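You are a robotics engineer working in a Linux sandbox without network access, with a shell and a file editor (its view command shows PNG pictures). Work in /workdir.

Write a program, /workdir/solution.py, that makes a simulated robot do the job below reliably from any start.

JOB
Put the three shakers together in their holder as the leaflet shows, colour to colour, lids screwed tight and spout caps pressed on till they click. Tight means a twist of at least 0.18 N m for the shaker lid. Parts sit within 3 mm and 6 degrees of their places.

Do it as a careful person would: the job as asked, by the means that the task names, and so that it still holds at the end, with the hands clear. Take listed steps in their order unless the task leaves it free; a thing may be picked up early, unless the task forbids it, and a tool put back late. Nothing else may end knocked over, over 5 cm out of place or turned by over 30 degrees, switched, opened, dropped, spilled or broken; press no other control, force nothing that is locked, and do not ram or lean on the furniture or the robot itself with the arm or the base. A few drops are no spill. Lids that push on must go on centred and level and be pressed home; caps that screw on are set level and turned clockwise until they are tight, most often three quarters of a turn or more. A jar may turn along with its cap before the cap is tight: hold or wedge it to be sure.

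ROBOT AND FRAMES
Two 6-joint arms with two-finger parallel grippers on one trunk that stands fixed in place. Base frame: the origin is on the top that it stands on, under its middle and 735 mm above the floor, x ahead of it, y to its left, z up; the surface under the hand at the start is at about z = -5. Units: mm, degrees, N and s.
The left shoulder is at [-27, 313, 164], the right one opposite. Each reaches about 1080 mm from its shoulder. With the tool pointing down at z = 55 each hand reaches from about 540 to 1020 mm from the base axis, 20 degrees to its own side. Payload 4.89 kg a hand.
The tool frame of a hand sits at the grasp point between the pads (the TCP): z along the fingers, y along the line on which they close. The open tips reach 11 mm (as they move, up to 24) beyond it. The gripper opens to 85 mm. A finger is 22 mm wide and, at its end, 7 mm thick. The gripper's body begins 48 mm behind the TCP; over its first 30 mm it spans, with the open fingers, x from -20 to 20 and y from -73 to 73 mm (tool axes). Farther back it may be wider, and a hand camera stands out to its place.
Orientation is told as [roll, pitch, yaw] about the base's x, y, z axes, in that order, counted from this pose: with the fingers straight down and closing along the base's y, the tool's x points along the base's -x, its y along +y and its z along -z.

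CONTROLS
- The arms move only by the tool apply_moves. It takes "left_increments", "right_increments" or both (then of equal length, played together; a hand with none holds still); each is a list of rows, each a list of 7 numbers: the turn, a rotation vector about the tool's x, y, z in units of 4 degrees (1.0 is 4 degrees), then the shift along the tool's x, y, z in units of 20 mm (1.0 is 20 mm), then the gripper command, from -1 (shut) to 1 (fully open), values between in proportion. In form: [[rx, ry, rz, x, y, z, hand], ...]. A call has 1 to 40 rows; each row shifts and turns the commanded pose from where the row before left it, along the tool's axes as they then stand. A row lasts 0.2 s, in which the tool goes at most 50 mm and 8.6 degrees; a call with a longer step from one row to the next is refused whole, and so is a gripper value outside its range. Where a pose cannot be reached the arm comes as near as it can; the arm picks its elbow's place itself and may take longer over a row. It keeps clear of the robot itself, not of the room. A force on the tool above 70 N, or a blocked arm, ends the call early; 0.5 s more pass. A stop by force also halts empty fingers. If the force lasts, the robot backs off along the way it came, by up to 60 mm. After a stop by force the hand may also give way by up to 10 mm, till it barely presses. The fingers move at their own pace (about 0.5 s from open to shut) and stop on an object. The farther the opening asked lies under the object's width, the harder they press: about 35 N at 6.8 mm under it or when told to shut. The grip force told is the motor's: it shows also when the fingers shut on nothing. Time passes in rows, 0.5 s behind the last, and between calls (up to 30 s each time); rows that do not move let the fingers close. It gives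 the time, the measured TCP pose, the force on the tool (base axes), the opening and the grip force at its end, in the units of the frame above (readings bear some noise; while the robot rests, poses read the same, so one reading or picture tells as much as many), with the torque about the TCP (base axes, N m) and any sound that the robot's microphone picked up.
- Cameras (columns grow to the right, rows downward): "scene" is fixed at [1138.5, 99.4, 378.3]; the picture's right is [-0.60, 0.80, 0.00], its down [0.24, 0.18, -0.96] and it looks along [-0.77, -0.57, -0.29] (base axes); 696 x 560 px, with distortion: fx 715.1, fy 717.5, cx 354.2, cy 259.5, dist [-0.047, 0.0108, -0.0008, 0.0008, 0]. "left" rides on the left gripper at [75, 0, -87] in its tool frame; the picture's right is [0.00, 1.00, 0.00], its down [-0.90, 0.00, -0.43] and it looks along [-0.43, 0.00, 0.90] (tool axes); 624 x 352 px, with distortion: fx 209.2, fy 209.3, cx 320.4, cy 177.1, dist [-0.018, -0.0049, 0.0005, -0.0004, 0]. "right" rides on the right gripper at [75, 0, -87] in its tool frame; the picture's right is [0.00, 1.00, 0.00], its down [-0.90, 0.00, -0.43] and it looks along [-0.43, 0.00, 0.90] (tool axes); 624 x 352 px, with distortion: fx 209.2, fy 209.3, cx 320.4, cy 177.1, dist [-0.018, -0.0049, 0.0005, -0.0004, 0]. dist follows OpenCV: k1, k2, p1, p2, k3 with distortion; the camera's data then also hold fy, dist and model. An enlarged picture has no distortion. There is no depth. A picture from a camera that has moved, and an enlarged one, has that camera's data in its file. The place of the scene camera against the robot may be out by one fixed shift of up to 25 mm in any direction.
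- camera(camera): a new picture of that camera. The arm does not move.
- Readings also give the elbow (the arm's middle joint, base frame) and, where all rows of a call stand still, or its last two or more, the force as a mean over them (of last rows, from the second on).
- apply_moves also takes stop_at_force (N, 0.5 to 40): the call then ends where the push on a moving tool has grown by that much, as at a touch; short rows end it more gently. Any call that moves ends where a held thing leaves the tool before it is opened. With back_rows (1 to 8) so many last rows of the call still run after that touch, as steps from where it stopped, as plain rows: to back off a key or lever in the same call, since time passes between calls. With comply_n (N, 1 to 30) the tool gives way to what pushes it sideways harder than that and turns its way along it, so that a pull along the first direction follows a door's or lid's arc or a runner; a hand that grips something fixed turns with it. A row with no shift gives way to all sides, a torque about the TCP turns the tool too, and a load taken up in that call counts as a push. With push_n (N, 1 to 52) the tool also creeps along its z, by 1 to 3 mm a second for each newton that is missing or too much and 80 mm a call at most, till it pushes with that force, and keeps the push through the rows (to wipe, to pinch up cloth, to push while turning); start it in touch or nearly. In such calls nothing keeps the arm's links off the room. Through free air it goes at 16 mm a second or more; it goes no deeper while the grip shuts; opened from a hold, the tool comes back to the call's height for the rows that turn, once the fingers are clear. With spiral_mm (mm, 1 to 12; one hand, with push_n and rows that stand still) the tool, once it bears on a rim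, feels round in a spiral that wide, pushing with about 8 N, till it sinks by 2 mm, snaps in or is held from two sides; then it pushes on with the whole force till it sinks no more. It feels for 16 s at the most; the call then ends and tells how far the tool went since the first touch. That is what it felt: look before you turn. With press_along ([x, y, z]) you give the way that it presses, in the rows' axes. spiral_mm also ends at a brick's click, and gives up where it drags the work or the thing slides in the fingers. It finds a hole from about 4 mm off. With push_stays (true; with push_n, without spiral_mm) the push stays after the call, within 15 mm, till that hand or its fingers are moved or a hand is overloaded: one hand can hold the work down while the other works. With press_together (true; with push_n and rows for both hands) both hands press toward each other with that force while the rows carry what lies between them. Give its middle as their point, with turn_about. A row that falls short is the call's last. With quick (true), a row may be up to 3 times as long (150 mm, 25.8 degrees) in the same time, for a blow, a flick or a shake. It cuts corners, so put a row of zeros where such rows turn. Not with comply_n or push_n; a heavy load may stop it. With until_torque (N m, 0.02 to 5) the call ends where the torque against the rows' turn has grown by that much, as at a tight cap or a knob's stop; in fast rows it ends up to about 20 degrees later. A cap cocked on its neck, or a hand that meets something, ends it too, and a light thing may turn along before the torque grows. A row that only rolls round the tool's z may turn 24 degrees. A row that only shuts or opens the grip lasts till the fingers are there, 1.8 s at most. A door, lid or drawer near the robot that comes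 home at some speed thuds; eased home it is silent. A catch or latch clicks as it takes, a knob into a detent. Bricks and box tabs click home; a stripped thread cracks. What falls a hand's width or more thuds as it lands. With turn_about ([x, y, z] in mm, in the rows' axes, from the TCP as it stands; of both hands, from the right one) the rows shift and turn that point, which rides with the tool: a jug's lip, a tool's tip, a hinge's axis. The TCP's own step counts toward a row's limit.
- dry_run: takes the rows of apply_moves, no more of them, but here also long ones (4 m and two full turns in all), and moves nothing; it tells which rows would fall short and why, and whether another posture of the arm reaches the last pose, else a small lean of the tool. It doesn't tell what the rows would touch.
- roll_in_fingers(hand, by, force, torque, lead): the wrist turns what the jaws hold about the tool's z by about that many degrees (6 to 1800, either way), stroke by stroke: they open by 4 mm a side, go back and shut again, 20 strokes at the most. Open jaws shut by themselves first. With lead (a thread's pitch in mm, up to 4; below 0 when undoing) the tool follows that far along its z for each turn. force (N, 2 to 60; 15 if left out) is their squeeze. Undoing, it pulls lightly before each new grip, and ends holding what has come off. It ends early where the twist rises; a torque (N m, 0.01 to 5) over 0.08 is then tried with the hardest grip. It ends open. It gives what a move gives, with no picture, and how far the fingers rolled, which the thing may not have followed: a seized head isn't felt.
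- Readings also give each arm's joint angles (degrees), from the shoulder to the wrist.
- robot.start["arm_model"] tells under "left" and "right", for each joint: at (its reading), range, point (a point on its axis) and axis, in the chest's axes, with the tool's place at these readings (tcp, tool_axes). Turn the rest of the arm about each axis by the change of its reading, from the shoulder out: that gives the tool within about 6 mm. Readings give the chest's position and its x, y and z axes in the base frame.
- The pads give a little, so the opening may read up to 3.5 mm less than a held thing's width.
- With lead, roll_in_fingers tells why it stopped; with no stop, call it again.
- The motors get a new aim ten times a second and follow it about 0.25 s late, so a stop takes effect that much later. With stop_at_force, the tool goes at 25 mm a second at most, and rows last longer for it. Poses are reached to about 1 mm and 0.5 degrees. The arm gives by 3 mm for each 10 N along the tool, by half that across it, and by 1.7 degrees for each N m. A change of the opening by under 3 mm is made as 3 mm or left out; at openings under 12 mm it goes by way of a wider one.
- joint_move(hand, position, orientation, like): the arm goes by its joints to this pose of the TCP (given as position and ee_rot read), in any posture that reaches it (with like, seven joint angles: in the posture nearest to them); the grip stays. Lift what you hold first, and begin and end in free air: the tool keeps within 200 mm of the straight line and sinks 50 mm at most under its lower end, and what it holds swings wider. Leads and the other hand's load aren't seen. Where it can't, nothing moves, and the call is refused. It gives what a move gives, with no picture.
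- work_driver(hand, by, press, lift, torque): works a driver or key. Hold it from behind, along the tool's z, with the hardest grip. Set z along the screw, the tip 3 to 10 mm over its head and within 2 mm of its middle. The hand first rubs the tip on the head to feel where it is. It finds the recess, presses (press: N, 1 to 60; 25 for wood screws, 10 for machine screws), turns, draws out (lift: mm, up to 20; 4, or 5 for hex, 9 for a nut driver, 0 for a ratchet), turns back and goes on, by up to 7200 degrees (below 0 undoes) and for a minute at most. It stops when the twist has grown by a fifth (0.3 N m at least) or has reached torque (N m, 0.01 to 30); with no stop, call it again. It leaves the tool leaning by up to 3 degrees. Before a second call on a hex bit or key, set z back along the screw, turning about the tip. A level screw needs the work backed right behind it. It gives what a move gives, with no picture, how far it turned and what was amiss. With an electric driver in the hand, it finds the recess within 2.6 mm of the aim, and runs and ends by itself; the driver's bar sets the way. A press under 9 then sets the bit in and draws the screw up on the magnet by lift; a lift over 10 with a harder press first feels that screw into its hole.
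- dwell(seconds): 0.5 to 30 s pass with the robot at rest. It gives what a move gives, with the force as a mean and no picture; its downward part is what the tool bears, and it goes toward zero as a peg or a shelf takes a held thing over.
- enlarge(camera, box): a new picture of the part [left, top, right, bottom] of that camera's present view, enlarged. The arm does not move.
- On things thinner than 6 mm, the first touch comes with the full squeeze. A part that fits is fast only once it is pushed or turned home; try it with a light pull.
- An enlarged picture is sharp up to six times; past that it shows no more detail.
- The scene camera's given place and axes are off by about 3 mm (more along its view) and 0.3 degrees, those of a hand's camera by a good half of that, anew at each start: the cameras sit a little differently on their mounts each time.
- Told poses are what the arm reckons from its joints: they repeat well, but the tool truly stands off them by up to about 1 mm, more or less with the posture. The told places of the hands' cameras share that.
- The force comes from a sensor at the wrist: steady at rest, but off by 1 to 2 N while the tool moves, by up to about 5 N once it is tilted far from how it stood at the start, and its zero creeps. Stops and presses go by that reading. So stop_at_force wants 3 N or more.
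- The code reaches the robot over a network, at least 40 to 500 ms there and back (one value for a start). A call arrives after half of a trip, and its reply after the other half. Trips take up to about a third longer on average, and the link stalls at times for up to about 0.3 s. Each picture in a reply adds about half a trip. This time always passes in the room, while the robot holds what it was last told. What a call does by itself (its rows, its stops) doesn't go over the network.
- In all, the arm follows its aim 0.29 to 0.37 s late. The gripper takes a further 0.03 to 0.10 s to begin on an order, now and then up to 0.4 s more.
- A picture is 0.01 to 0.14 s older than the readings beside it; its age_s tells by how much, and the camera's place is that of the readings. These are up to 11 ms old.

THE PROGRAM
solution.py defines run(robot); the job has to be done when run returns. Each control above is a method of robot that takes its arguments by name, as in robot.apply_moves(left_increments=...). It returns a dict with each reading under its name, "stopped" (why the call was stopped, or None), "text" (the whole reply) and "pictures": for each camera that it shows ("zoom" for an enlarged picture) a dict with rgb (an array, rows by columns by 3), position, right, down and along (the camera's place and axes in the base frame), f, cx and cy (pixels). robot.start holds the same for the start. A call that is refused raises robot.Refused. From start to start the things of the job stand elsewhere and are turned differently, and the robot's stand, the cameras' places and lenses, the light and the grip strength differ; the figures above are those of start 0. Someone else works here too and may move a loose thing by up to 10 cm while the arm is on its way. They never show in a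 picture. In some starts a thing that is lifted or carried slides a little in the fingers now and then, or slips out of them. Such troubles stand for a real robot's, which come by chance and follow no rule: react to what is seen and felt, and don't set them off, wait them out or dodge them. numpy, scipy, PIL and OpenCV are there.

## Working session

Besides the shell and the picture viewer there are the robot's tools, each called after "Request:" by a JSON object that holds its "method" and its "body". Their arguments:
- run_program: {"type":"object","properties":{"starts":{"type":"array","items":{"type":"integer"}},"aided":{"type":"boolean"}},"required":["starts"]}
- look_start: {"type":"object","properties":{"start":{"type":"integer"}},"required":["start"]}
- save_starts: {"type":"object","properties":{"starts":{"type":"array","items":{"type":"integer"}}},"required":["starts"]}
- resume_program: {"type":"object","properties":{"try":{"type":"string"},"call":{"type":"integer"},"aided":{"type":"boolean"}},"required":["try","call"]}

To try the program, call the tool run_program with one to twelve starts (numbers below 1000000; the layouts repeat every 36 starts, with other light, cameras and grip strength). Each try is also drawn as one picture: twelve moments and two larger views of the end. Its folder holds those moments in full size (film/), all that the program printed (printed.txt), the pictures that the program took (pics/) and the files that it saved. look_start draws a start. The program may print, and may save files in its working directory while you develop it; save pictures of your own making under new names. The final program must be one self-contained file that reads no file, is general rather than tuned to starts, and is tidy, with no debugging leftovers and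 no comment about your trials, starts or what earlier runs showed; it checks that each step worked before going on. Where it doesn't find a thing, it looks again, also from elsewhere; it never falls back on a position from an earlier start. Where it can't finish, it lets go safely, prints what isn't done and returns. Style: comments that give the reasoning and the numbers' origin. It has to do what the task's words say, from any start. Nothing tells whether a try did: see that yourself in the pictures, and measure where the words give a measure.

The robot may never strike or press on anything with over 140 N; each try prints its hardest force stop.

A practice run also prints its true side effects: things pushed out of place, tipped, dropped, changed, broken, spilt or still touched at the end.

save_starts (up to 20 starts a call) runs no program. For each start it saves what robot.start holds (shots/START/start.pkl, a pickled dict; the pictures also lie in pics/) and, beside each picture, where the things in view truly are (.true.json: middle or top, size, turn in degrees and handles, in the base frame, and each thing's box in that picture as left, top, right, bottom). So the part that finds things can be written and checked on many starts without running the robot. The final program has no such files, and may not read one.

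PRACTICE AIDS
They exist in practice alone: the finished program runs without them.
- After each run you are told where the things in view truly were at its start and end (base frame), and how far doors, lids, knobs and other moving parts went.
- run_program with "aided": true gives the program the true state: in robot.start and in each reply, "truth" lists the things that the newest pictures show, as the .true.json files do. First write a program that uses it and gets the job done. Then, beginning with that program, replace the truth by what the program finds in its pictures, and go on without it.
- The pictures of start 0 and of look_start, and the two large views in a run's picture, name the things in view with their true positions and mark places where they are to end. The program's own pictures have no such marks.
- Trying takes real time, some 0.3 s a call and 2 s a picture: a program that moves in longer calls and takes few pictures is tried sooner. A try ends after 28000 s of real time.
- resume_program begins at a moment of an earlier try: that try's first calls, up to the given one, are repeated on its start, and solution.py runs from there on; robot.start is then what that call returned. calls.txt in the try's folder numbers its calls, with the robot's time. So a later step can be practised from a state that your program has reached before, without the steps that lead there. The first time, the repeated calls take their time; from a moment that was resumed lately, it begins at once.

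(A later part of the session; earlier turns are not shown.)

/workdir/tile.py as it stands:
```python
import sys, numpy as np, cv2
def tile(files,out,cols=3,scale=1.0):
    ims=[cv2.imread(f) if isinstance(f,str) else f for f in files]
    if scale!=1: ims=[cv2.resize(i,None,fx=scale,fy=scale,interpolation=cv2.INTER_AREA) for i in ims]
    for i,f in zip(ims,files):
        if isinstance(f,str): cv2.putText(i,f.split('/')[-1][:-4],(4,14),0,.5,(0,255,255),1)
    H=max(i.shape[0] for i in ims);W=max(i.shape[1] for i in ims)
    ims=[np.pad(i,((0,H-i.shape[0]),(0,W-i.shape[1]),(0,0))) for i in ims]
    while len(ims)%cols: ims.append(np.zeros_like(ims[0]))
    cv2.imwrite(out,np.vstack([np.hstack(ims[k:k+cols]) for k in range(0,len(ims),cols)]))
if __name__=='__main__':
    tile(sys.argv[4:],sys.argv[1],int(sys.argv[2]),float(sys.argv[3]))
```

Request:
{"method": "run_program", "body": {"starts": [0,4,6,7,8,13,19,22,25,29,32,34], "aided": true}}

```text
start 0: the program ran to its end; ended at 16 s after 14 calls; force stops 0; side effects: none; picture: runs/008_start0/film.png
truly, at the start (base frame, mm): shaker bottle middle [300.0, -550.0, 55.0], turned 122.0 degrees; mixing cage middle [360.0, -320.0, 12.0], turned -168.0 degrees; shaker bottle middle [503.0, -293.0, 55.0], turned 82.0 degrees; mixing cage middle [555.0, -377.0, 12.0], turned 172.0 degrees; shaker bottle middle [273.0, -235.0, 55.0], turned -76.0 degrees; mixing cage middle [412.0, -395.0, 12.0], turned -5.0 degrees; shaker lid middle [739.0, -541.0, 13.0], turned 70.0 degrees; spout cap middle [694.0, -277.0, 5.0], turned 10.0 degrees; shaker lid middle [284.0, -400.0, 13.0], turned 70.0 degrees; spout cap middle [651.0, -357.0, 5.0], turned 43.0 degrees; shaker lid middle [727.0, -429.0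, 13.0], turned 167.0 degrees; spout cap middle [317.0, -471.0, 5.0], turned 137.0 degrees; leaflet middle [504.0, -717.0, 128.0], turned -176.0 degrees; whisk middle [853.0, -525.0, 59.0], turned -180.0 degrees; post sleeve middle [853.0, -475.0, 60.0], turned -180.0 degrees; post sleeve middle [853.0, -425.0, 60.0], turned -180.0 degrees
truly, at the end (base frame, mm): shaker bottle middle [300.0, -550.0, 55.0], turned 122.0 degrees; mixing cage middle [360.0, -320.0, 12.0], turned -168.0 degrees; shaker bottle middle [503.0, -293.0, 55.0], turned 82.0 degrees; mixing cage middle [555.0, -377.0, 12.0], turned 172.0 degrees; shaker bottle middle [273.0, -235.0, 55.0], turned -76.0 degrees; mixing cage middle [412.0, -395.0, 12.0], turned -5.0 degrees; shaker lid middle [739.0, -541.0, 13.0], turned 70.0 degrees; spout cap middle [694.0, -277.0, 5.0], turned 10.0 degrees; shaker lid middle [284.0, -400.0, 13.0], turned 70.0 degrees; spout cap middle [651.0, -357.0, 5.0], turned 43.0 degrees; shaker lid middle [727.0, -429.0, 13.0], turned 167.0 degrees; spout cap middle [317.0, -471.0, 5.0], turned 137.0 degrees; leaflet middle [504.0, -717.0, 128.0], turned -176.0 degrees; whisk middle [853.0, -525.0, 59.0], turned -180.0 degrees; post sleeve middle [853.0, -475.0, 60.0], turned -180.0 degrees; post sleeve middle [853.0, -425.0, 60.0], turned -180.0 degrees
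 t 4.9 [359.5, -590.1, 330.1] [0.2, -0.1, 0.0] F [0.7, 0.5, -0.1] T [-0.05, 0.1, 0.01] gap 85.3 0.1 None []
 t 7.0 [360.2, -280.1, 329.9] [-0.3, 0.2, 0.0] F [-0.1, -0.6, -0.4] T [0.08, -0.03, 0.01] gap 85.3 0.1 None []
 t 9.1 [600.8, -280.1, 329.1] [0.0, 0.3, 0.0] F [-0.8, -0.3, -0.4] T [0.03, -0.12, 0.02] gap 85.3 0.0 None []
 t 10.8 [819.1, -300.3, 330.3] [0.3, 0.1, 0.0] F [-0.3, -0.3, -0.7] T [0.01, -0.07, 0.01] gap 85.3 0.0 None []
 t 13.8 [790.5, -598.6, 331.5] [0.0, -0.3, 0.1] F [0.0, 0.2, -0.9] T [-0.03, 0.0, 0.02] gap 85.3 0.1 None []
 t 16.4 [589.9, -620.8, 330.2] [-0.2, -0.1, 0.1] F [0.6, 0.2, -0.5] T [-0.04, 0.09, 0.0] gap 85.3 0.0 None []
............................................................................................................................................................................................................................................................................................................................................................................................................................................................................................................................................................................................................................................................................................................................................................................................................................................................................................................................................................................................................................................................................................................................................................................................................................................................................................................................................................................................................................................................................................................................................................

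start 4: the program ran to its end; ended at 16 s after 14 calls; force stops 0; side effects: none; picture: runs/008_start4/film.png
truly, at the start (base frame, mm): shaker bottle middle [323.0, -406.0, 55.0], turned -121.0 degrees; mixing cage middle [580.0, -322.0, 12.0], turned 84.0 degrees; shaker bottle middle [712.0, -589.0, 55.0], turned 151.0 degrees; mixing cage middle [622.0, -395.0, 12.0], turned 178.0 degrees; shaker bottle middle [193.0, -488.0, 55.0], turned -130.0 degrees; mixing cage middle [303.0, -553.0, 12.0], turned 76.0 degrees; shaker lid middle [618.0, -247.0, 13.0], turned -66.0 degrees; spout cap middle [368.0, -297.0, 5.0], turned 133.0 degrees; shaker lid middle [525.0, -417.0, 13.0], turned 173.0 degrees; spout cap middle [751.0, -357.0, 5.0], turned 141.0 degrees; shaker lid middle [642.0, -478.0, 13.0], turned 157.0 degrees; spout cap middle [291.0, -321.0, 5.0], turned 106.0 degrees; leaflet middle [394.0, -720.0, 128.0], turned -178.0 degrees
truly, at the end (base frame, mm): shaker bottle middle [323.0, -406.0, 55.0], turned -121.0 degrees; mixing cage middle [580.0, -322.0, 12.0], turned 84.0 degrees; shaker bottle middle [712.0, -589.0, 55.0], turned 151.0 degrees; mixing cage middle [622.0, -395.0, 12.0], turned 178.0 degrees; shaker bottle middle [193.0, -488.0, 55.0], turned -130.0 degrees; mixing cage middle [303.0, -553.0, 12.0], turned 76.0 degrees; shaker lid middle [618.0, -247.0, 13.0], turned -66.0 degrees; spout cap middle [368.0, -297.0, 5.0], turned 133.0 degrees; shaker lid middle [525.0, -417.0, 13.0], turned 173.0 degrees; spout cap middle [751.0, -357.0, 5.0], turned 141.0 degrees; shaker lid middle [642.0, -478.0, 13.0], turned 157.0 degrees; spout cap middle [291.0, -321.0, 5.0], turned 106.0 degrees; leaflet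 middle [394.0, -720.0, 128.0], turned -178.0 degrees; whisk middle [803.0, -525.0, 59.0], turned -180.0 degrees; post sleeve middle [803.0, -475.0, 60.0], turned -180.0 degrees; post sleeve middle [803.0, -425.0, 60.0], turned -180.0 degrees
 t 4.9 [360.2, -590.5, 328.7] [0.3, 0.0, 0.1] F [-0.2, 0.2, 0.2] T [-0.05, -0.03, -0.01] gap 85.2 0.0 None []
 t 7.2 [360.3, -279.2, 330.4] [-0.2, 0.3, 0.0] F [0.0, 0.2, -0.3] T [-0.03, -0.01, 0.0] gap 85.2 0.0 None []
 t 9.3 [600.3, -280.3, 329.8] [0.1, 0.3, 0.0] F [0.1, 0.4, -0.1] T [-0.07, 0.0, 0.01] gap 85.2 0.0 None []
 t 11.2 [819.4, -300.1, 331.9] [0.3, -0.3, 0.0] F [0.1, 0.5, -0.2] T [-0.07, 0.01, -0.02] gap 85.2 0.1 None []
 t 13.5 [789.3, -600.2, 331.8] [0.0, -0.2, 0.1] F [0.0, 0.4, 0.2] T [-0.06, 0.01, 0.01] gap 85.2 0.0 None []
 t 15.5 [589.9, -618.5, 330.4] [-0.3, -0.1, -0.3] F [0.3, 0.5, -0.2] T [-0.05, 0.05, -0.02] gap 85.2 0.1 None []
..........................................................................................................................................................................................................................................................................................................................................................................................................................................................................................................................................................................................................................................................................................................................................................................................................................................................................................................................................................................................................................................................................................................................................................................................................................................................................................................................................................................................................................................................................................................................................................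..

start 6: the program ran to its end; ended at 23 s after 14 calls; force stops 0; side effects: none; picture: runs/008_start6/film.png
truly, at the start (base frame, mm): shaker bottle middle [646.0, -389.0, 55.0], turned 14.0 degrees; mixing cage middle [722.0, -318.0, 12.0], turned -12.0 degrees; shaker bottle middle [843.0, -478.0, 55.0], turned 140.0 degrees; mixing cage middle [721.0, -235.0, 12.0], turned -40.0 degrees; shaker bottle middle [346.0, -541.0, 55.0], turned -4.0 degrees; mixing cage middle [325.0, -335.0, 12.0], turned -24.0 degrees; shaker lid middle [951.0, -365.0, 13.0], turned -90.0 degrees; spout cap middle [556.0, -429.0, 5.0], turned 10.0 degrees; shaker lid middle [561.0, -338.0, 13.0], turned 24.0 degrees; spout cap middle [566.0, -261.0, 5.0], turned 101.0 degrees; shaker lid middle [727.0, -403.0, 13.0], turned -92.0 degrees; spout cap middle [840.0, -404.0, 5.0], turned 163.0 degrees; leaflet middle [608.0, -751.0, 128.0], turned 162.0 degrees
truly, at the end (base frame, mm): shaker bottle middle [646.0, -389.0, 55.0], turned 14.0 degrees; mixing cage middle [722.0, -318.0, 12.0], turned -12.0 degrees; shaker bottle middle [843.0, -478.0, 55.0], turned 140.0 degrees; mixing cage middle [721.0, -235.0, 12.0], turned -40.0 degrees; shaker bottle middle [346.0, -541.0, 55.0], turned -4.0 degrees; mixing cage middle [325.0, -335.0, 12.0], turned -24.0 degrees; shaker lid middle [951.0, -365.0, 13.0], turned -90.0 degrees; spout cap middle [556.0, -429.0, 5.0], turned 10.0 degrees; shaker lid middle [561.0, -338.0, 13.0], turned 24.0 degrees; spout cap middle [566.0, -261.0, 5.0], turned 101.0 degrees; shaker lid middle [727.0, -403.0, 13.0], turned -92.0 degrees; spout cap middle [840.0, -404.0, 5.0], turned 163.0 degrees; leaflet middle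 [608.0, -751.0, 128.0], turned 162.0 degrees
 t 5.9 [359.9, -590.3, 330.2] [0.1, 0.0, 0.0] F [0.1, 0.1, -0.4] T [-0.01, 0.01, -0.01] gap 85.2 0.0 None []
 t 9.0 [359.6, -279.3, 329.7] [-0.3, 0.0, 0.0] F [0.0, 0.0, -0.1] T [0.03, -0.03, 0.0] gap 85.2 0.0 None []
 t 12.0 [600.8, -280.5, 328.3] [0.0, 0.2, 0.0] F [-0.5, 0.3, 0.2] T [-0.05, -0.09, -0.02] gap 85.2 0.0 None []
 t 14.8 [819.6, -300.6, 331.6] [0.0, 0.1, 0.0] F [-0.1, 0.2, -0.9] T [-0.03, -0.03, -0.01] gap 85.2 0.0 None []
 t 18.9 [790.2, -599.2, 328.3] [0.2, 0.0, 0.1] F [-0.3, 0.6, 0.0] T [-0.09, -0.05, -0.01] gap 85.2 0.0 None []
 t 21.6 [590.3, -619.3, 329.7] [0.2, -0.2, 0.1] F [0.4, 0.1, 0.2] T [0.01, 0.07, -0.01] gap 85.2 0.0 None []
............................................................................................................................................................................................................................................................................................................................................................................................................................................................................................................................................................................................................................................................................................................................................................................................................................................................................................................................................................................................................................................................................................................................................................................................................................................................................................................................................................................................................................................................................................................................................................

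start 7: the program ran to its end; ended at 18 s after 14 calls; force stops 0; side effects: none; picture: runs/008_start7/film.png
truly, at the start (base frame, mm): shaker bottle middle [269.0, -367.0, 55.0], turned -93.0 degrees; mixing cage middle [545.0, -415.0, 12.0], turned 65.0 degrees; shaker bottle middle [646.0, -508.0, 55.0], turned 81.0 degrees; mixing cage middle [477.0, -349.0, 12.0], turned -80.0 degrees; shaker bottle middle [271.0, -540.0, 55.0], turned -131.0 degrees; mixing cage middle [464.0, -560.0, 12.0], turned -67.0 degrees; shaker lid middle [640.0, -400.0, 13.0], turned 15.0 degrees; spout cap middle [348.0, -313.0, 5.0], turned -158.0 degrees; shaker lid middle [188.0, -577.0, 13.0], turned -5.0 degrees; spout cap middle [437.0, -420.0, 5.0], turned 34.0 degrees; shaker lid middle [649.0, -294.0, 13.0], turned 76.0 degrees; spout cap middle [329.0, -425.0, 5.0], turned 100.0 degrees; leaflet middle [514.0, -728.0, 128.0], turned 175.0 degrees
truly, at the end (base frame, mm): shaker bottle middle [269.0, -367.0, 55.0], turned -93.0 degrees; mixing cage middle [545.0, -415.0, 12.0], turned 65.0 degrees; shaker bottle middle [646.0, -508.0, 55.0], turned 81.0 degrees; mixing cage middle [477.0, -349.0, 12.0], turned -80.0 degrees; shaker bottle middle [271.0, -540.0, 55.0], turned -131.0 degrees; mixing cage middle [464.0, -560.0, 12.0], turned -67.0 degrees; shaker lid middle [640.0, -400.0, 13.0], turned 15.0 degrees; spout cap middle [348.0, -313.0, 5.0], turned -158.0 degrees; spout cap middle [437.0, -420.0, 5.0], turned 34.0 degrees; shaker lid middle [649.0, -294.0, 13.0], turned 76.0 degrees; spout cap middle [329.0, -425.0, 5.0], turned 100.0 degrees; leaflet middle [514.0, -728.0, 128.0], turned 175.0 degrees; whisk middle [803.0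, -525.0, 59.0], turned -180.0 degrees; post sleeve middle [803.0, -475.0, 60.0], turned -180.0 degrees; post sleeve middle [803.0, -425.0, 60.0], turned -180.0 degrees; motor hood middle [878.0, -520.0, 15.0], turned -180.0 degrees
 t 4.6 [360.0, -590.7, 329.8] [0.4, 0.3, 0.1] F [-0.4, -0.3, -0.2] T [0.06, -0.05, 0.01] gap 85.1 0.0 None []
 t 7.2 [359.8, -279.5, 328.0] [-0.5, -0.2, -0.1] F [-0.3, -0.7, 0.0] T [0.11, -0.06, 0.01] gap 85.1 0.0 None []
 t 10.3 [599.9, -280.0, 330.5] [0.0, 0.3, -0.1] F [-0.2, -0.5, -0.4] T [0.07, -0.02, -0.01] gap 85.1 0.1 None []
 t 12.3 [819.5, -299.5, 329.6] [0.2, 0.0, -0.1] F [-0.5, -0.2, -0.5] T [0.04, -0.08, 0.01] gap 85.1 0.0 None []
 t 14.8 [791.2, -600.9, 330.5] [0.2, -0.1, -0.1] F [-0.3, 0.5, -0.1] T [-0.05, -0.02, 0.02] gap 85.1 0.0 None []
 t 17.7 [591.8, -619.5, 329.8] [-0.3, -0.1, 0.4] F [-0.5, -0.2, 0.2] T [0.04, -0.07, 0.01] gap 85.1 0.2 None []
.......................................................................................................................................................................................................................................................................................................................................................................................................................................................................................................................................................................................................................................................................................................................................................................................................................................................................................................................................................................................................................................................................................................................................................................................................................................................................................................................................................................................................................................................................................................................................................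.....

start 8: the program ran to its end; ended at 17 s after 14 calls; force stops 0; side effects: none; picture: runs/008_start8/film.png
truly, at the start (base frame, mm): shaker bottle middle [367.0, -197.0, 55.0], turned -156.0 degrees; mixing cage middle [556.0, -293.0, 12.0], turned -23.0 degrees; shaker bottle middle [620.0, -553.0, 55.0], turned 148.0 degrees; mixing cage middle [471.0, -419.0, 12.0], turned 179.0 degrees; shaker bottle middle [348.0, -370.0, 55.0], turned 85.0 degrees; mixing cage middle [273.0, -559.0, 12.0], turned 64.0 degrees; shaker lid middle [647.0, -373.0, 13.0], turned 151.0 degrees; spout cap middle [745.0, -397.0, 5.0], turned -157.0 degrees; shaker lid middle [256.0, -445.0, 13.0], turned -143.0 degrees; spout cap middle [735.0, -512.0, 5.0], turned -29.0 degrees; shaker lid middle [755.0, -693.0, 13.0], turned -83.0 degrees; spout cap middle [498.0, -596.0, 5.0], turned -46.0 degrees; leaflet middle [483.0, -748.0, 128.0], turned -178.0 degrees; whisk middle [803.0, -525.0, 59.0], turned -180.0 degrees; post sleeve middle [803.0, -475.0, 60.0], turned -180.0 degrees; post sleeve middle [803.0, -425.0, 60.0], turned -180.0 degrees
truly, at the end (base frame, mm): shaker bottle middle [367.0, -197.0, 55.0], turned -156.0 degrees; mixing cage middle [556.0, -293.0, 12.0], turned -23.0 degrees; shaker bottle middle [620.0, -553.0, 55.0], turned 148.0 degrees; mixing cage middle [471.0, -419.0, 12.0], turned 179.0 degrees; shaker bottle middle [348.0, -370.0, 55.0], turned 85.0 degrees; mixing cage middle [273.0, -559.0, 12.0], turned 64.0 degrees; shaker lid middle [647.0, -373.0, 13.0], turned 151.0 degrees; spout cap middle [745.0, -397.0, 5.0], turned -157.0 degrees; shaker lid middle [256.0, -445.0, 13.0], turned -143.0 degrees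; spout cap middle [735.0, -512.0, 5.0], turned -29.0 degrees; shaker lid middle [755.0, -693.0, 13.0], turned -83.0 degrees; spout cap middle [498.0, -596.0, 5.0], turned -46.0 degrees; leaflet middle [483.0, -748.0, 128.0], turned -178.0 degrees; whisk middle [803.0, -525.0, 59.0], turned -180.0 degrees; post sleeve middle [803.0, -475.0, 60.0], turned -180.0 degrees; post sleeve middle [803.0, -425.0, 60.0], turned -180.0 degrees
 t 4.8 [359.6, -589.9, 329.3] [0.3, -0.1, 0.1] F [0.2, -0.1, 0.2] T [0.04, 0.05, -0.01] gap 85.2 0.1 None []
 t 7.3 [360.4, -280.0, 329.5] [-0.2, 0.2, 0.1] F [0.2, -0.1, -0.1] T [0.01, 0.01, -0.02] gap 85.2 0.2 None []
 t 9.4 [600.4, -280.5, 330.5] [-0.1, 0.1, 0.0] F [-0.5, -0.4, -0.3] T [0.06, -0.07, -0.01] gap 85.2 0.0 None []
 t 11.4 [819.3, -300.8, 329.9] [0.0, -0.1, 0.0] F [-0.8, -0.4, 0.1] T [0.05, -0.15, 0.0] gap 85.2 0.1 None []
 t 14.4 [789.5, -598.7, 330.1] [0.1, -0.2, 0.0] F [-0.2, -0.3, 0.1] T [0.05, -0.03, -0.02] gap 85.2 0.0 None []
 t 16.4 [589.5, -619.9, 329.8] [0.1, -0.3, 0.0] F [0.0, -0.3, 0.0] T [0.07, 0.0, -0.02] gap 85.2 0.0 None []
.....................................................................................................................................................................................................................................................................................................................................................................................................................................................................................................................................................................................................................................................................................................................................................................................................................................................................................................................................................................................................................................................................................................................................................................................................................................................................................................................................................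.......................................................................................................................................................................................................

start 13: the program ran to its end; ended at 18 s after 14 calls; force stops 0; side effects: none; picture: runs/008_start13/film.png
truly, at the start (base frame, mm): shaker bottle middle [415.0, -477.0, 55.0], turned 156.0 degrees; mixing cage middle [686.0, -308.0, 12.0], turned 46.0 degrees; shaker bottle middle [897.0, -630.0, 55.0], turned 9.0 degrees; mixing cage middle [762.0, -275.0, 12.0], turned -23.0 degrees; shaker bottle middle [323.0, -496.0, 55.0], turned 10.0 degrees; mixing cage middle [481.0, -242.0, 12.0], turned -158.0 degrees; shaker lid middle [704.0, -411.0, 13.0], turned 6.0 degrees; spout cap middle [608.0, -260.0, 5.0], turned -103.0 degrees; shaker lid middle [360.0, -384.0, 13.0], turned -64.0 degrees; spout cap middle [828.0, -248.0, 5.0], turned -157.0 degrees; shaker lid middle [823.0, -409.0, 13.0], turned -139.0 degrees; spout cap middle [492.0, -337.0, 5.0], turned -126.0 degrees; leaflet middle [557.0, -723.0, 128.0], turned -167.0 degrees
truly, at the end (base frame, mm): shaker bottle middle [415.0, -477.0, 55.0], turned 156.0 degrees; mixing cage middle [686.0, -308.0, 12.0], turned 46.0 degrees; shaker bottle middle [897.0, -630.0, 55.0], turned 9.0 degrees; mixing cage middle [762.0, -275.0, 12.0], turned -23.0 degrees; shaker bottle middle [323.0, -496.0, 55.0], turned 10.0 degrees; mixing cage middle [481.0, -242.0, 12.0], turned -158.0 degrees; shaker lid middle [704.0, -411.0, 13.0], turned 6.0 degrees; spout cap middle [608.0, -260.0, 5.0], turned -103.0 degrees; shaker lid middle [360.0, -384.0, 13.0], turned -64.0 degrees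; spout cap middle [828.0, -248.0, 5.0], turned -157.0 degrees; shaker lid middle [823.0, -409.0, 13.0], turned -139.0 degrees; spout cap middle [492.0, -337.0, 5.0], turned -126.0 degrees; leaflet middle [557.0, -723.0, 128.0], turned -167.0 degrees
 t 5.3 [359.4, -590.5, 330.0] [0.0, -0.3, 0.0] F [0.4, 0.1, -0.1] T [0.0, 0.05, 0.0] gap 85.0 0.1 None []
 t 7.9 [360.0, -279.5, 330.2] [-0.2, 0.3, 0.0] F [-0.2, -0.2, 0.0] T [0.06, -0.04, 0.0] gap 85.0 0.0 None []
 t 10.3 [600.8, -280.0, 328.5] [0.0, 0.5, 0.0] F [0.3, 0.0, -0.3] T [0.01, 0.04, 0.01] gap 85.0 0.0 None []
 t 12.5 [819.1, -300.1, 331.7] [0.3, 0.0, 0.0] F [-0.2, 0.1, 0.0] T [0.0, -0.04, 0.0] gap 85.0 0.1 None []
 t 15.2 [789.5, -599.9, 331.1] [0.0, -0.5, 0.0] F [0.0, 0.2, -0.2] T [-0.06, 0.0, 0.02] gap 85.0 0.0 None []
 t 17.4 [590.0, -619.8, 330.6] [0.0, -0.1, 0.0] F [0.6, 0.4, 0.1] T [-0.06, 0.09, -0.01] gap 85.0 0.1 None []
............................................................................................................................................................................................................................................................................................................................................................................................................................................................................................................................................................................................................................................................................................................................................................................................................................................................................................................................................................................................................................................................................................................................................................................................................................................................................................................................................................................................................................................................................................................................................................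

start 19: the program ran to its end; ended at 18 s after 14 calls; force stops 0; side effects: none; picture: runs/008_start19/film.png
truly, at the start (base frame, mm): shaker bottle middle [477.0, -300.0, 55.0], turned 27.0 degrees; mixing cage middle [630.0, -379.0, 12.0], turned 15.0 degrees; shaker bottle middle [711.0, -514.0, 55.0], turned 95.0 degrees; mixing cage middle [747.0, -277.0, 12.0], turned 104.0 degrees; shaker bottle middle [244.0, -561.0, 55.0], turned 99.0 degrees; mixing cage middle [376.0, -310.0, 12.0], turned -26.0 degrees; shaker lid middle [553.0, -212.0, 13.0], turned 14.0 degrees; spout cap middle [516.0, -583.0, 5.0], turned -23.0 degrees; shaker lid middle [205.0, -449.0, 13.0], turned 139.0 degrees; spout cap middle [726.0, -440.0, 5.0], turned 151.0 degrees; shaker lid middle [577.0, -310.0, 13.0], turned -179.0 degrees; spout cap middle [406.0, -418.0, 5.0], turned -82.0 degrees; leaflet middle [530.0, -743.0, 128.0], turned 172.0 degrees; whisk middle [803.0, -525.0, 59.0], turned -180.0 degrees; post sleeve middle [803.0, -475.0, 60.0], turned -180.0 degrees
truly, at the end (base frame, mm): shaker bottle middle [477.0, -300.0, 55.0], turned 27.0 degrees; mixing cage middle [630.0, -379.0, 12.0], turned 15.0 degrees; shaker bottle middle [711.0, -514.0, 55.0], turned 95.0 degrees; mixing cage middle [747.0, -277.0, 12.0], turned 104.0 degrees; shaker bottle middle [244.0, -561.0, 55.0], turned 99.0 degrees; mixing cage middle [376.0, -310.0, 12.0], turned -26.0 degrees; shaker lid middle [553.0, -212.0, 13.0], turned 14.0 degrees; spout cap middle [516.0, -583.0, 5.0], turned -23.0 degrees; shaker lid middle [205.0, -449.0, 13.0], turned 139.0 degrees; spout cap middle [726.0, -440.0, 5.0], turned 151.0 degrees; shaker lid middle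 [577.0, -310.0, 13.0], turned -179.0 degrees; spout cap middle [406.0, -418.0, 5.0], turned -82.0 degrees; leaflet middle [530.0, -743.0, 128.0], turned 172.0 degrees; whisk middle [803.0, -525.0, 59.0], turned -180.0 degrees; post sleeve middle [803.0, -475.0, 60.0], turned -180.0 degrees; post sleeve middle [803.0, -425.0, 60.0], turned -180.0 degrees
 t 5.3 [359.8, -589.8, 329.8] [-0.1, -0.3, 0.0] F [0.2, -0.5, 0.7] T [0.08, 0.02, 0.0] gap 85.1 0.1 None []
 t 8.0 [359.3, -279.9, 331.2] [0.0, 0.3, 0.0] F [0.3, -0.3, 0.1] T [0.06, 0.02, 0.0] gap 85.1 0.1 None []
 t 10.5 [600.7, -279.8, 329.5] [0.2, 0.4, 0.0] F [-0.4, -0.1, 0.3] T [-0.01, -0.06, 0.0] gap 85.1 0.0 None []
 t 12.9 [819.5, -300.0, 331.0] [0.0, 0.0, 0.0] F [-0.1, -0.5, 0.0] T [0.04, -0.02, -0.01] gap 85.1 0.1 None []
 t 15.5 [790.8, -600.1, 331.0] [0.1, -0.2, 0.0] F [0.2, 0.0, 0.2] T [-0.01, 0.05, 0.0] gap 85.1 0.1 None []
 t 17.8 [589.3, -620.2, 329.9] [-0.1, -0.2, 0.0] F [0.3, 0.0, 0.4] T [0.0, 0.05, 0.0] gap 85.1 0.1 None []
.................................................................................................................................................................................................................................................................................................................................................................................................................................................................................................................................................................................................................................................................................................................................................................................................................................................................................................................................................................................................................................................................................................................................................................................................................................................................................................................................................................................................................................................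...........................................................................................................

start 22: the program ran to its end; ended at 18 s after 14 calls; force stops 0; side effects: none; picture: runs/008_start22/film.png
truly, at the start (base frame, mm): shaker bottle middle [528.0, -410.0, 55.0], turned 167.0 degrees; mixing cage middle [573.0, -333.0, 12.0], turned -144.0 degrees; shaker bottle middle [782.0, -456.0, 55.0], turned 0.0 degrees; mixing cage middle [652.0, -331.0, 12.0], turned 150.0 degrees; shaker bottle middle [372.0, -313.0, 55.0], turned -104.0 degrees; mixing cage middle [397.0, -593.0, 12.0], turned 89.0 degrees; shaker lid middle [737.0, -570.0, 13.0], turned 0.0 degrees; spout cap middle [704.0, -431.0, 5.0], turned -77.0 degrees; shaker lid middle [335.0, -431.0, 13.0], turned -113.0 degrees; spout cap middle [637.0, -392.0, 5.0], turned 78.0 degrees; shaker lid middle [835.0, -247.0, 13.0], turned 141.0 degrees; spout cap middle [492.0, -595.0, 5.0], turned 84.0 degrees; leaflet middle [466.0, -730.0, 128.0], turned -179.0 degrees
truly, at the end (base frame, mm): shaker bottle middle [528.0, -410.0, 55.0], turned 167.0 degrees; mixing cage middle [573.0, -333.0, 12.0], turned -144.0 degrees; shaker bottle middle [782.0, -456.0, 55.0], turned 0.0 degrees; mixing cage middle [652.0, -331.0, 12.0], turned 150.0 degrees; shaker bottle middle [372.0, -313.0, 55.0], turned -104.0 degrees; mixing cage middle [397.0, -593.0, 12.0], turned 89.0 degrees; shaker lid middle [737.0, -570.0, 13.0], turned 0.0 degrees; spout cap middle [704.0, -431.0, 5.0], turned -77.0 degrees; shaker lid middle [335.0, -431.0, 13.0], turned -113.0 degrees; spout cap middle [637.0, -392.0, 5.0], turned 78.0 degrees; shaker lid middle [835.0,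 -247.0, 13.0], turned 141.0 degrees; spout cap middle [492.0, -595.0, 5.0], turned 84.0 degrees; leaflet middle [466.0, -730.0, 128.0], turned -179.0 degrees; whisk middle [903.0, -525.0, 59.0], turned -180.0 degrees; post sleeve middle [903.0, -475.0, 60.0], turned -180.0 degrees
 t 5.2 [359.7, -590.2, 330.0] [0.2, -0.1, 0.0] F [0.1, 0.3, -0.3] T [-0.05, 0.02, 0.02] gap 85.1 0.0 None []
 t 7.8 [359.3, -280.0, 329.4] [-0.2, 0.1, 0.0] F [-0.2, 0.1, 0.4] T [-0.01, -0.04, 0.0] gap 85.1 0.0 None []
 t 10.2 [600.7, -280.1, 329.8] [0.0, 0.2, 0.1] F [-0.7, 0.3, -0.1] T [-0.05, -0.11, 0.0] gap 85.1 0.0 None []
 t 12.4 [819.7, -300.2, 330.5] [0.0, 0.0, 0.1] F [0.2, 0.0, -0.4] T [-0.01, 0.02, 0.0] gap 85.1 0.1 None []
 t 15.0 [788.8, -600.1, 329.8] [0.2, -0.2, 0.1] F [-0.3, 0.0, -0.2] T [0.0, -0.04, 0.0] gap 85.1 0.1 None []
 t 17.3 [590.2, -618.9, 330.1] [0.1, -0.1, -0.4] F [0.0, 0.1, -0.2] T [0.0, 0.01, 0.0] gap 85.1 0.0 None []
........................................................................................................................................................................................................................................................................................................................................................................................................................................................................................................................................................................................................................................................................................................................................................................................................................................................................................................................................................................................................................................................................................................................................................................................................................................................................................................................................................................................................................................................................................................................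....................................

start 25: the program ran to its end; ended at 20 s after 14 calls; force stops 0; side effects: none; picture: runs/008_start25/film.png
truly, at the start (base frame, mm): shaker bottle middle [426.0, -190.0, 55.0], turned 0.0 degrees; mixing cage middle [536.0, -422.0, 12.0], turned -53.0 degrees; shaker bottle middle [444.0, -409.0, 55.0], turned 16.0 degrees; mixing cage middle [527.0, -236.0, 12.0], turned 60.0 degrees; shaker bottle middle [368.0, -311.0, 55.0], turned 100.0 degrees; mixing cage middle [206.0, -676.0, 12.0], turned 174.0 degrees; shaker lid middle [712.0, -214.0, 13.0], turned -122.0 degrees; spout cap middle [400.0, -566.0, 5.0], turned -74.0 degrees; shaker lid middle [210.0, -363.0, 13.0], turned 0.0 degrees; spout cap middle [638.0, -529.0, 5.0], turned 70.0 degrees; shaker lid middle [665.0, -362.0, 13.0], turned -79.0 degrees; spout cap middle [490.0, -567.0, 5.0], turned -74.0 degrees
truly, at the end (base frame, mm): shaker bottle middle [426.0, -190.0, 55.0], turned 0.0 degrees; mixing cage middle [536.0, -422.0, 12.0], turned -53.0 degrees; shaker bottle middle [444.0, -409.0, 55.0], turned 16.0 degrees; mixing cage middle [527.0, -236.0, 12.0], turned 60.0 degrees; shaker bottle middle [368.0, -311.0, 55.0], turned 100.0 degrees; mixing cage middle [206.0, -676.0, 12.0], turned 174.0 degrees; shaker lid middle [712.0, -214.0, 13.0], turned -122.0 degrees; spout cap middle [400.0, -566.0, 5.0], turned -74.0 degrees; shaker lid middle [210.0, -363.0, 13.0], turned 0.0 degrees; spout cap middle [638.0, -529.0, 5.0], turned 70.0 degrees; shaker lid middle [665.0, -362.0, 13.0], turned -79.0 degrees; spout cap middle [490.0, -567.0, 5.0], turned -74.0 degrees; leaflet middle [507.0, -718.0, 128.0], turned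 -179.0 degrees; whisk middle [803.0, -525.0, 59.0], turned -180.0 degrees; post sleeve middle [803.0, -475.0, 60.0], turned -180.0 degrees; post sleeve middle [803.0, -425.0, 60.0], turned -180.0 degrees
 t 6.1 [359.6, -589.8, 329.8] [-0.3, 0.2, 0.0] F [-0.4, -0.4, 0.0] T [0.02, -0.08, 0.0] gap 85.1 0.0 None []
 t 9.0 [360.5, -280.4, 332.2] [-0.1, -0.2, 0.0] F [0.0, -0.6, 0.1] T [0.09, -0.02, 0.01] gap 85.1 0.1 None []
 t 11.8 [600.9, -279.9, 329.5] [0.4, 0.1, 0.0] F [-0.4, -0.2, 0.3] T [0.0, -0.07, 0.0] gap 85.1 0.0 None []
 t 14.3 [819.2, -300.1, 330.4] [0.0, 0.0, 0.0] F [-0.6, -0.3, 0.0] T [0.05, -0.09, -0.01] gap 85.1 0.1 None []
 t 17.3 [789.7, -600.2, 329.5] [0.1, -0.1, 0.0] F [-0.4, 0.4, 0.3] T [-0.07, -0.06, 0.0] gap 85.1 0.1 None []
 t 19.9 [590.1, -619.5, 330.2] [0.0, -0.1, 0.0] F [-0.2, 0.0, -0.1] T [0.02, -0.04, 0.01] gap 85.1 0.0 None []
............................................................................................................................................................................................................................................................................................................................................................................................................................................................................................................................................................................................................................................................................................................................................................................................................................................................................................................................................................................................................................................................................................................................................................................................................................................................................................................................................................................................................................................................................................................................................................

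start 29: the program ran to its end; ended at 16 s after 14 calls; force stops 0; side effects: none; picture: runs/008_start29/film.png
truly, at the start (base frame, mm): shaker bottle middle [319.0, -514.0, 55.0], turned 177.0 degrees; mixing cage middle [811.0, -278.0, 12.0], turned -65.0 degrees; shaker bottle middle [637.0, -444.0, 55.0], turned -148.0 degrees; mixing cage middle [490.0, -466.0, 12.0], turned -127.0 degrees; shaker bottle middle [228.0, -503.0, 55.0], turned 179.0 degrees; mixing cage middle [239.0, -590.0, 12.0], turned 168.0 degrees; shaker lid middle [777.0, -553.0, 13.0], turned -180.0 degrees; spout cap middle [383.0, -441.0, 5.0], turned 53.0 degrees; shaker lid middle [291.0, -424.0, 13.0], turned 160.0 degrees; spout cap middle [737.0, -354.0, 5.0], turned -163.0 degrees; shaker lid middle [724.0, -447.0, 13.0], turned 161.0 degrees; spout cap middle [486.0, -390.0, 5.0], turned 66.0 degrees; leaflet middle [490.0, -751.0, 128.0], turned 178.0 degrees
truly, at the end (base frame, mm): shaker bottle middle [319.0, -514.0, 55.0], turned 177.0 degrees; mixing cage middle [811.0, -278.0, 12.0], turned -65.0 degrees; shaker bottle middle [637.0, -444.0, 55.0], turned -148.0 degrees; mixing cage middle [490.0, -466.0, 12.0], turned -127.0 degrees; shaker bottle middle [228.0, -503.0, 55.0], turned 179.0 degrees; mixing cage middle [239.0, -590.0, 12.0], turned 168.0 degrees; shaker lid middle [777.0, -553.0, 13.0], turned -180.0 degrees; spout cap middle [383.0, -441.0, 5.0], turned 53.0 degrees; shaker lid middle [291.0, -424.0, 13.0], turned 160.0 degrees; spout cap middle [737.0, -354.0, 5.0], turned -163.0 degrees; shaker lid middle [724.0, -447.0, 13.0], turned 161.0 degrees; spout cap middle [486.0, -390.0, 5.0], turned 66.0 degrees; leaflet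 middle [490.0, -751.0, 128.0], turned 178.0 degrees; whisk middle [853.0, -575.0, 59.0], turned -180.0 degrees; post sleeve middle [853.0, -525.0, 60.0], turned -180.0 degrees; post sleeve middle [853.0, -475.0, 60.0], turned -180.0 degrees
 t 5.1 [359.3, -589.8, 330.2] [-0.1, 0.0, 0.0] F [0.0, 0.3, 0.4] T [-0.04, -0.01, -0.01] gap 85.2 0.0 None []
 t 7.4 [359.7, -280.5, 330.4] [-0.2, 0.0, 0.0] F [0.1, 0.7, 0.1] T [-0.09, -0.01, 0.0] gap 85.2 0.1 None []
 t 9.4 [601.1, -278.9, 328.4] [0.0, 0.2, 0.0] F [0.3, 0.8, 0.4] T [-0.12, 0.03, 0.0] gap 85.2 0.0 None []
 t 11.4 [819.1, -300.3, 330.0] [0.0, 0.1, 0.0] F [0.2, -0.1, 0.7] T [0.01, 0.01, 0.0] gap 85.2 0.1 None []
 t 13.8 [789.7, -600.2, 329.4] [0.3, -0.1, 0.1] F [-0.1, 1.2, 0.9] T [-0.19, 0.0, 0.0] gap 85.2 0.1 None []
 t 15.6 [590.2, -618.9, 330.3] [0.2, -0.3, 0.1] F [1.1, 0.3, 0.5] T [-0.05, 0.15, -0.02] gap 85.2 0.0 None []
............................................................................................................................................................................................................................................................................................................................................................................................................................................................................................................................................................................................................................................................................................................................................................................................................................................................................................................................................................................................................................................................................................................................................................................................................................................................................................................................................................................................................................................................................................................................................................

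start 32: the program ran to its end; ended at 19 s after 14 calls; force stops 0; side effects: none; picture: runs/008_start32/film.png
truly, at the start (base frame, mm): shaker bottle middle [412.0, -395.0, 55.0], turned 70.0 degrees; mixing cage middle [422.0, -271.0, 12.0], turned -162.0 degrees; shaker bottle middle [665.0, -451.0, 55.0], turned -67.0 degrees; mixing cage middle [733.0, -585.0, 12.0], turned -176.0 degrees; shaker bottle middle [304.0, -538.0, 55.0], turned 179.0 degrees; mixing cage middle [236.0, -480.0, 12.0], turned 100.0 degrees; shaker lid middle [673.0, -344.0, 13.0], turned 14.0 degrees; spout cap middle [484.0, -434.0, 5.0], turned 179.0 degrees; shaker lid middle [282.0, -399.0, 13.0], turned 75.0 degrees; spout cap middle [707.0, -230.0, 5.0], turned -143.0 degrees; shaker lid middle [553.0, -390.0, 13.0], turned -22.0 degrees; spout cap middle [562.0, -265.0, 5.0], turned -21.0 degrees; leaflet middle [464.0, -705.0, 128.0], turned -178.0 degrees; whisk middle [803.0, -525.0, 59.0], turned -180.0 degrees; post sleeve middle [803.0, -475.0, 60.0], turned -180.0 degrees; post sleeve middle [803.0, -425.0, 60.0], turned -180.0 degrees
truly, at the end (base frame, mm): shaker bottle middle [412.0, -395.0, 55.0], turned 70.0 degrees; mixing cage middle [422.0, -271.0, 12.0], turned -162.0 degrees; shaker bottle middle [665.0, -451.0, 55.0], turned -67.0 degrees; mixing cage middle [733.0, -585.0, 12.0], turned -176.0 degrees; shaker bottle middle [304.0, -538.0, 55.0], turned 179.0 degrees; mixing cage middle [236.0, -480.0, 12.0], turned 100.0 degrees; shaker lid middle [673.0, -344.0, 13.0], turned 14.0 degrees; spout cap middle [484.0, -434.0, 5.0], turned 179.0 degrees; shaker lid middle [282.0, -399.0, 13.0], turned 75.0 degrees; spout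 cap middle [707.0, -230.0, 5.0], turned -143.0 degrees; shaker lid middle [553.0, -390.0, 13.0], turned -22.0 degrees; spout cap middle [562.0, -265.0, 5.0], turned -21.0 degrees; leaflet middle [464.0, -705.0, 128.0], turned -178.0 degrees; whisk middle [803.0, -525.0, 59.0], turned -180.0 degrees; post sleeve middle [803.0, -475.0, 60.0], turned -180.0 degrees; post sleeve middle [803.0, -425.0, 60.0], turned -180.0 degrees
 t 5.0 [360.1, -590.2, 330.2] [0.0, -0.1, 0.1] F [0.8, 0.0, 0.4] T [0.0, 0.12, 0.0] gap 85.2 0.0 None []
 t 7.6 [359.9, -279.3, 330.4] [-0.3, 0.1, 0.0] F [-0.5, -0.2, 0.0] T [0.03, -0.1, -0.02] gap 85.2 0.0 None []
 t 10.0 [600.8, -280.5, 329.3] [0.5, 0.2, 0.1] F [0.1, 0.0, 0.1] T [-0.01, 0.0, -0.02] gap 85.2 0.0 None []
 t 12.2 [819.1, -301.5, 329.8] [-0.1, 0.2, 0.0] F [0.1, -0.1, 0.4] T [0.01, 0.0, -0.02] gap 85.2 0.1 None []
 t 15.7 [789.2, -598.5, 330.4] [-0.1, 0.0, 0.1] F [-0.2, 0.3, 0.3] T [-0.04, -0.04, 0.0] gap 85.2 0.0 None []
 t 18.8 [590.4, -619.9, 329.8] [0.1, -0.4, -0.4] F [0.3, 0.0, 0.3] T [0.02, 0.03, -0.02] gap 85.2 0.1 None []
.....................................................................................................................................................................................................................................................................................................................................................................................................................................................................................................................................................................................................................................................................................................................................................................................................................................................................................................................................................................................................................................................................................................................................................................................................................................................................................................................................................................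.......................................................................................................................................................................................

start 34: the program ran to its end; ended at 15 s after 14 calls; force stops 0; side effects: none; picture: runs/008_start34/film.png
truly, at the start (base frame, mm): shaker bottle middle [335.0, -502.0, 55.0], turned -177.0 degrees; mixing cage middle [606.0, -333.0, 12.0], turned -39.0 degrees; shaker bottle middle [775.0, -441.0, 55.0], turned 0.0 degrees; mixing cage middle [774.0, -567.0, 12.0], turned -177.0 degrees; shaker bottle middle [496.0, -253.0, 55.0], turned -87.0 degrees; mixing cage middle [273.0, -231.0, 12.0], turned 166.0 degrees; shaker lid middle [760.0, -302.0, 13.0], turned -57.0 degrees; spout cap middle [321.0, -580.0, 5.0], turned 62.0 degrees; shaker lid middle [409.0, -349.0, 13.0], turned -120.0 degrees; spout cap middle [508.0, -365.0, 5.0], turned -25.0 degrees; shaker lid middle [703.0, -525.0, 13.0], turned 171.0 degrees; spout cap middle [280.0, -399.0, 5.0], turned -45.0 degrees; leaflet middle [513.0, -733.0, 128.0], turned -177.0 degrees; whisk middle [853.0, -525.0, 59.0], turned -180.0 degrees; post sleeve middle [853.0, -475.0, 60.0], turned -180.0 degrees
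truly, at the end (base frame, mm): shaker bottle middle [335.0, -502.0, 55.0], turned -177.0 degrees; mixing cage middle [606.0, -333.0, 12.0], turned -39.0 degrees; shaker bottle middle [775.0, -441.0, 55.0], turned 0.0 degrees; mixing cage middle [774.0, -567.0, 12.0], turned -177.0 degrees; shaker bottle middle [496.0, -253.0, 55.0], turned -87.0 degrees; mixing cage middle [273.0, -231.0, 12.0], turned 166.0 degrees; shaker lid middle [760.0, -302.0, 13.0], turned -57.0 degrees; spout cap middle [321.0, -580.0, 5.0], turned 62.0 degrees; shaker lid middle [409.0, -349.0, 13.0], turned -120.0 degrees; spout cap middle [508.0, -365.0, 5.0], turned -25.0 degrees; shaker lid middle [703.0, -525.0, 13.0], turned 171.0 degrees; spout cap middle [280.0, -399.0, 5.0], turned -45.0 degrees; leaflet middle [513.0, -733.0, 128.0], turned -177.0 degrees; whisk middle [853.0, -525.0, 59.0], turned -180.0 degrees; post sleeve middle [853.0, -475.0, 60.0], turned -180.0 degrees; post sleeve middle [853.0, -425.0, 60.0], turned -180.0 degrees
 t 5.0 [360.5, -589.4, 330.3] [0.2, 0.2, 0.2] F [0.4, 0.2, -0.2] T [-0.01, 0.08, 0.0] gap 85.3 0.0 None []
 t 7.2 [360.6, -280.5, 329.8] [-0.2, 0.2, -0.4] F [0.0, 0.1, 0.0] T [0.01, 0.0, 0.01] gap 85.3 0.0 None []
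 t 9.2 [601.0, -279.8, 330.7] [0.2, 0.1, 0.1] F [0.1, 0.1, -0.2] T [-0.03, 0.02, -0.01] gap 85.3 0.0 None []
 t 11.1 [819.0, -299.8, 331.0] [0.2, 0.0, 0.1] F [0.0, 0.3, -0.1] T [-0.06, 0.0, -0.02] gap 85.3 0.0 None []
 t 13.4 [790.1, -600.2, 331.9] [-0.2, -0.2, 0.1] F [0.2, 0.1, -0.1] T [-0.02, 0.05, -0.01] gap 85.3 0.0 None []
 t 15.2 [589.7, -619.0, 329.7] [-0.3, -0.5, 0.1] F [0.0, 0.0, 0.3] T [0.02, 0.01, -0.01] gap 85.3 0.0 None []
............................................................................................................................................................................................................................................................................................................................................................................................................................................................................................................................................................................................................................................................................................................................................................................................................................................................................................................................................................................................................................................................................................................................................................................................................................................................................................................................................................................................................................................................................................................................................................
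```

```bash
cd /workdir; ls runs/008_start8/pics | head -30 | tr '\n' ' '; python3 tile.py view/a.png 3 1 $(ls runs/008_start8/pics/*right.png | grep -v 000_) $(for s in 4 6 13 19 25 34; do ls runs/008_start$s/pics/*right.png | grep -v 000_ | sed -n "$((s%6+1))p"; done)
```

```text
000_left.json 000_left.png 000_right.json 000_right.png 000_scene.json 000_scene.png 004_right.json 004_right.png 007_right.json 007_right.png 009_right.json 009_right.png 011_right.json 011_right.png 014_right.json 014_right.png 016_right.json 016_right.png 
```

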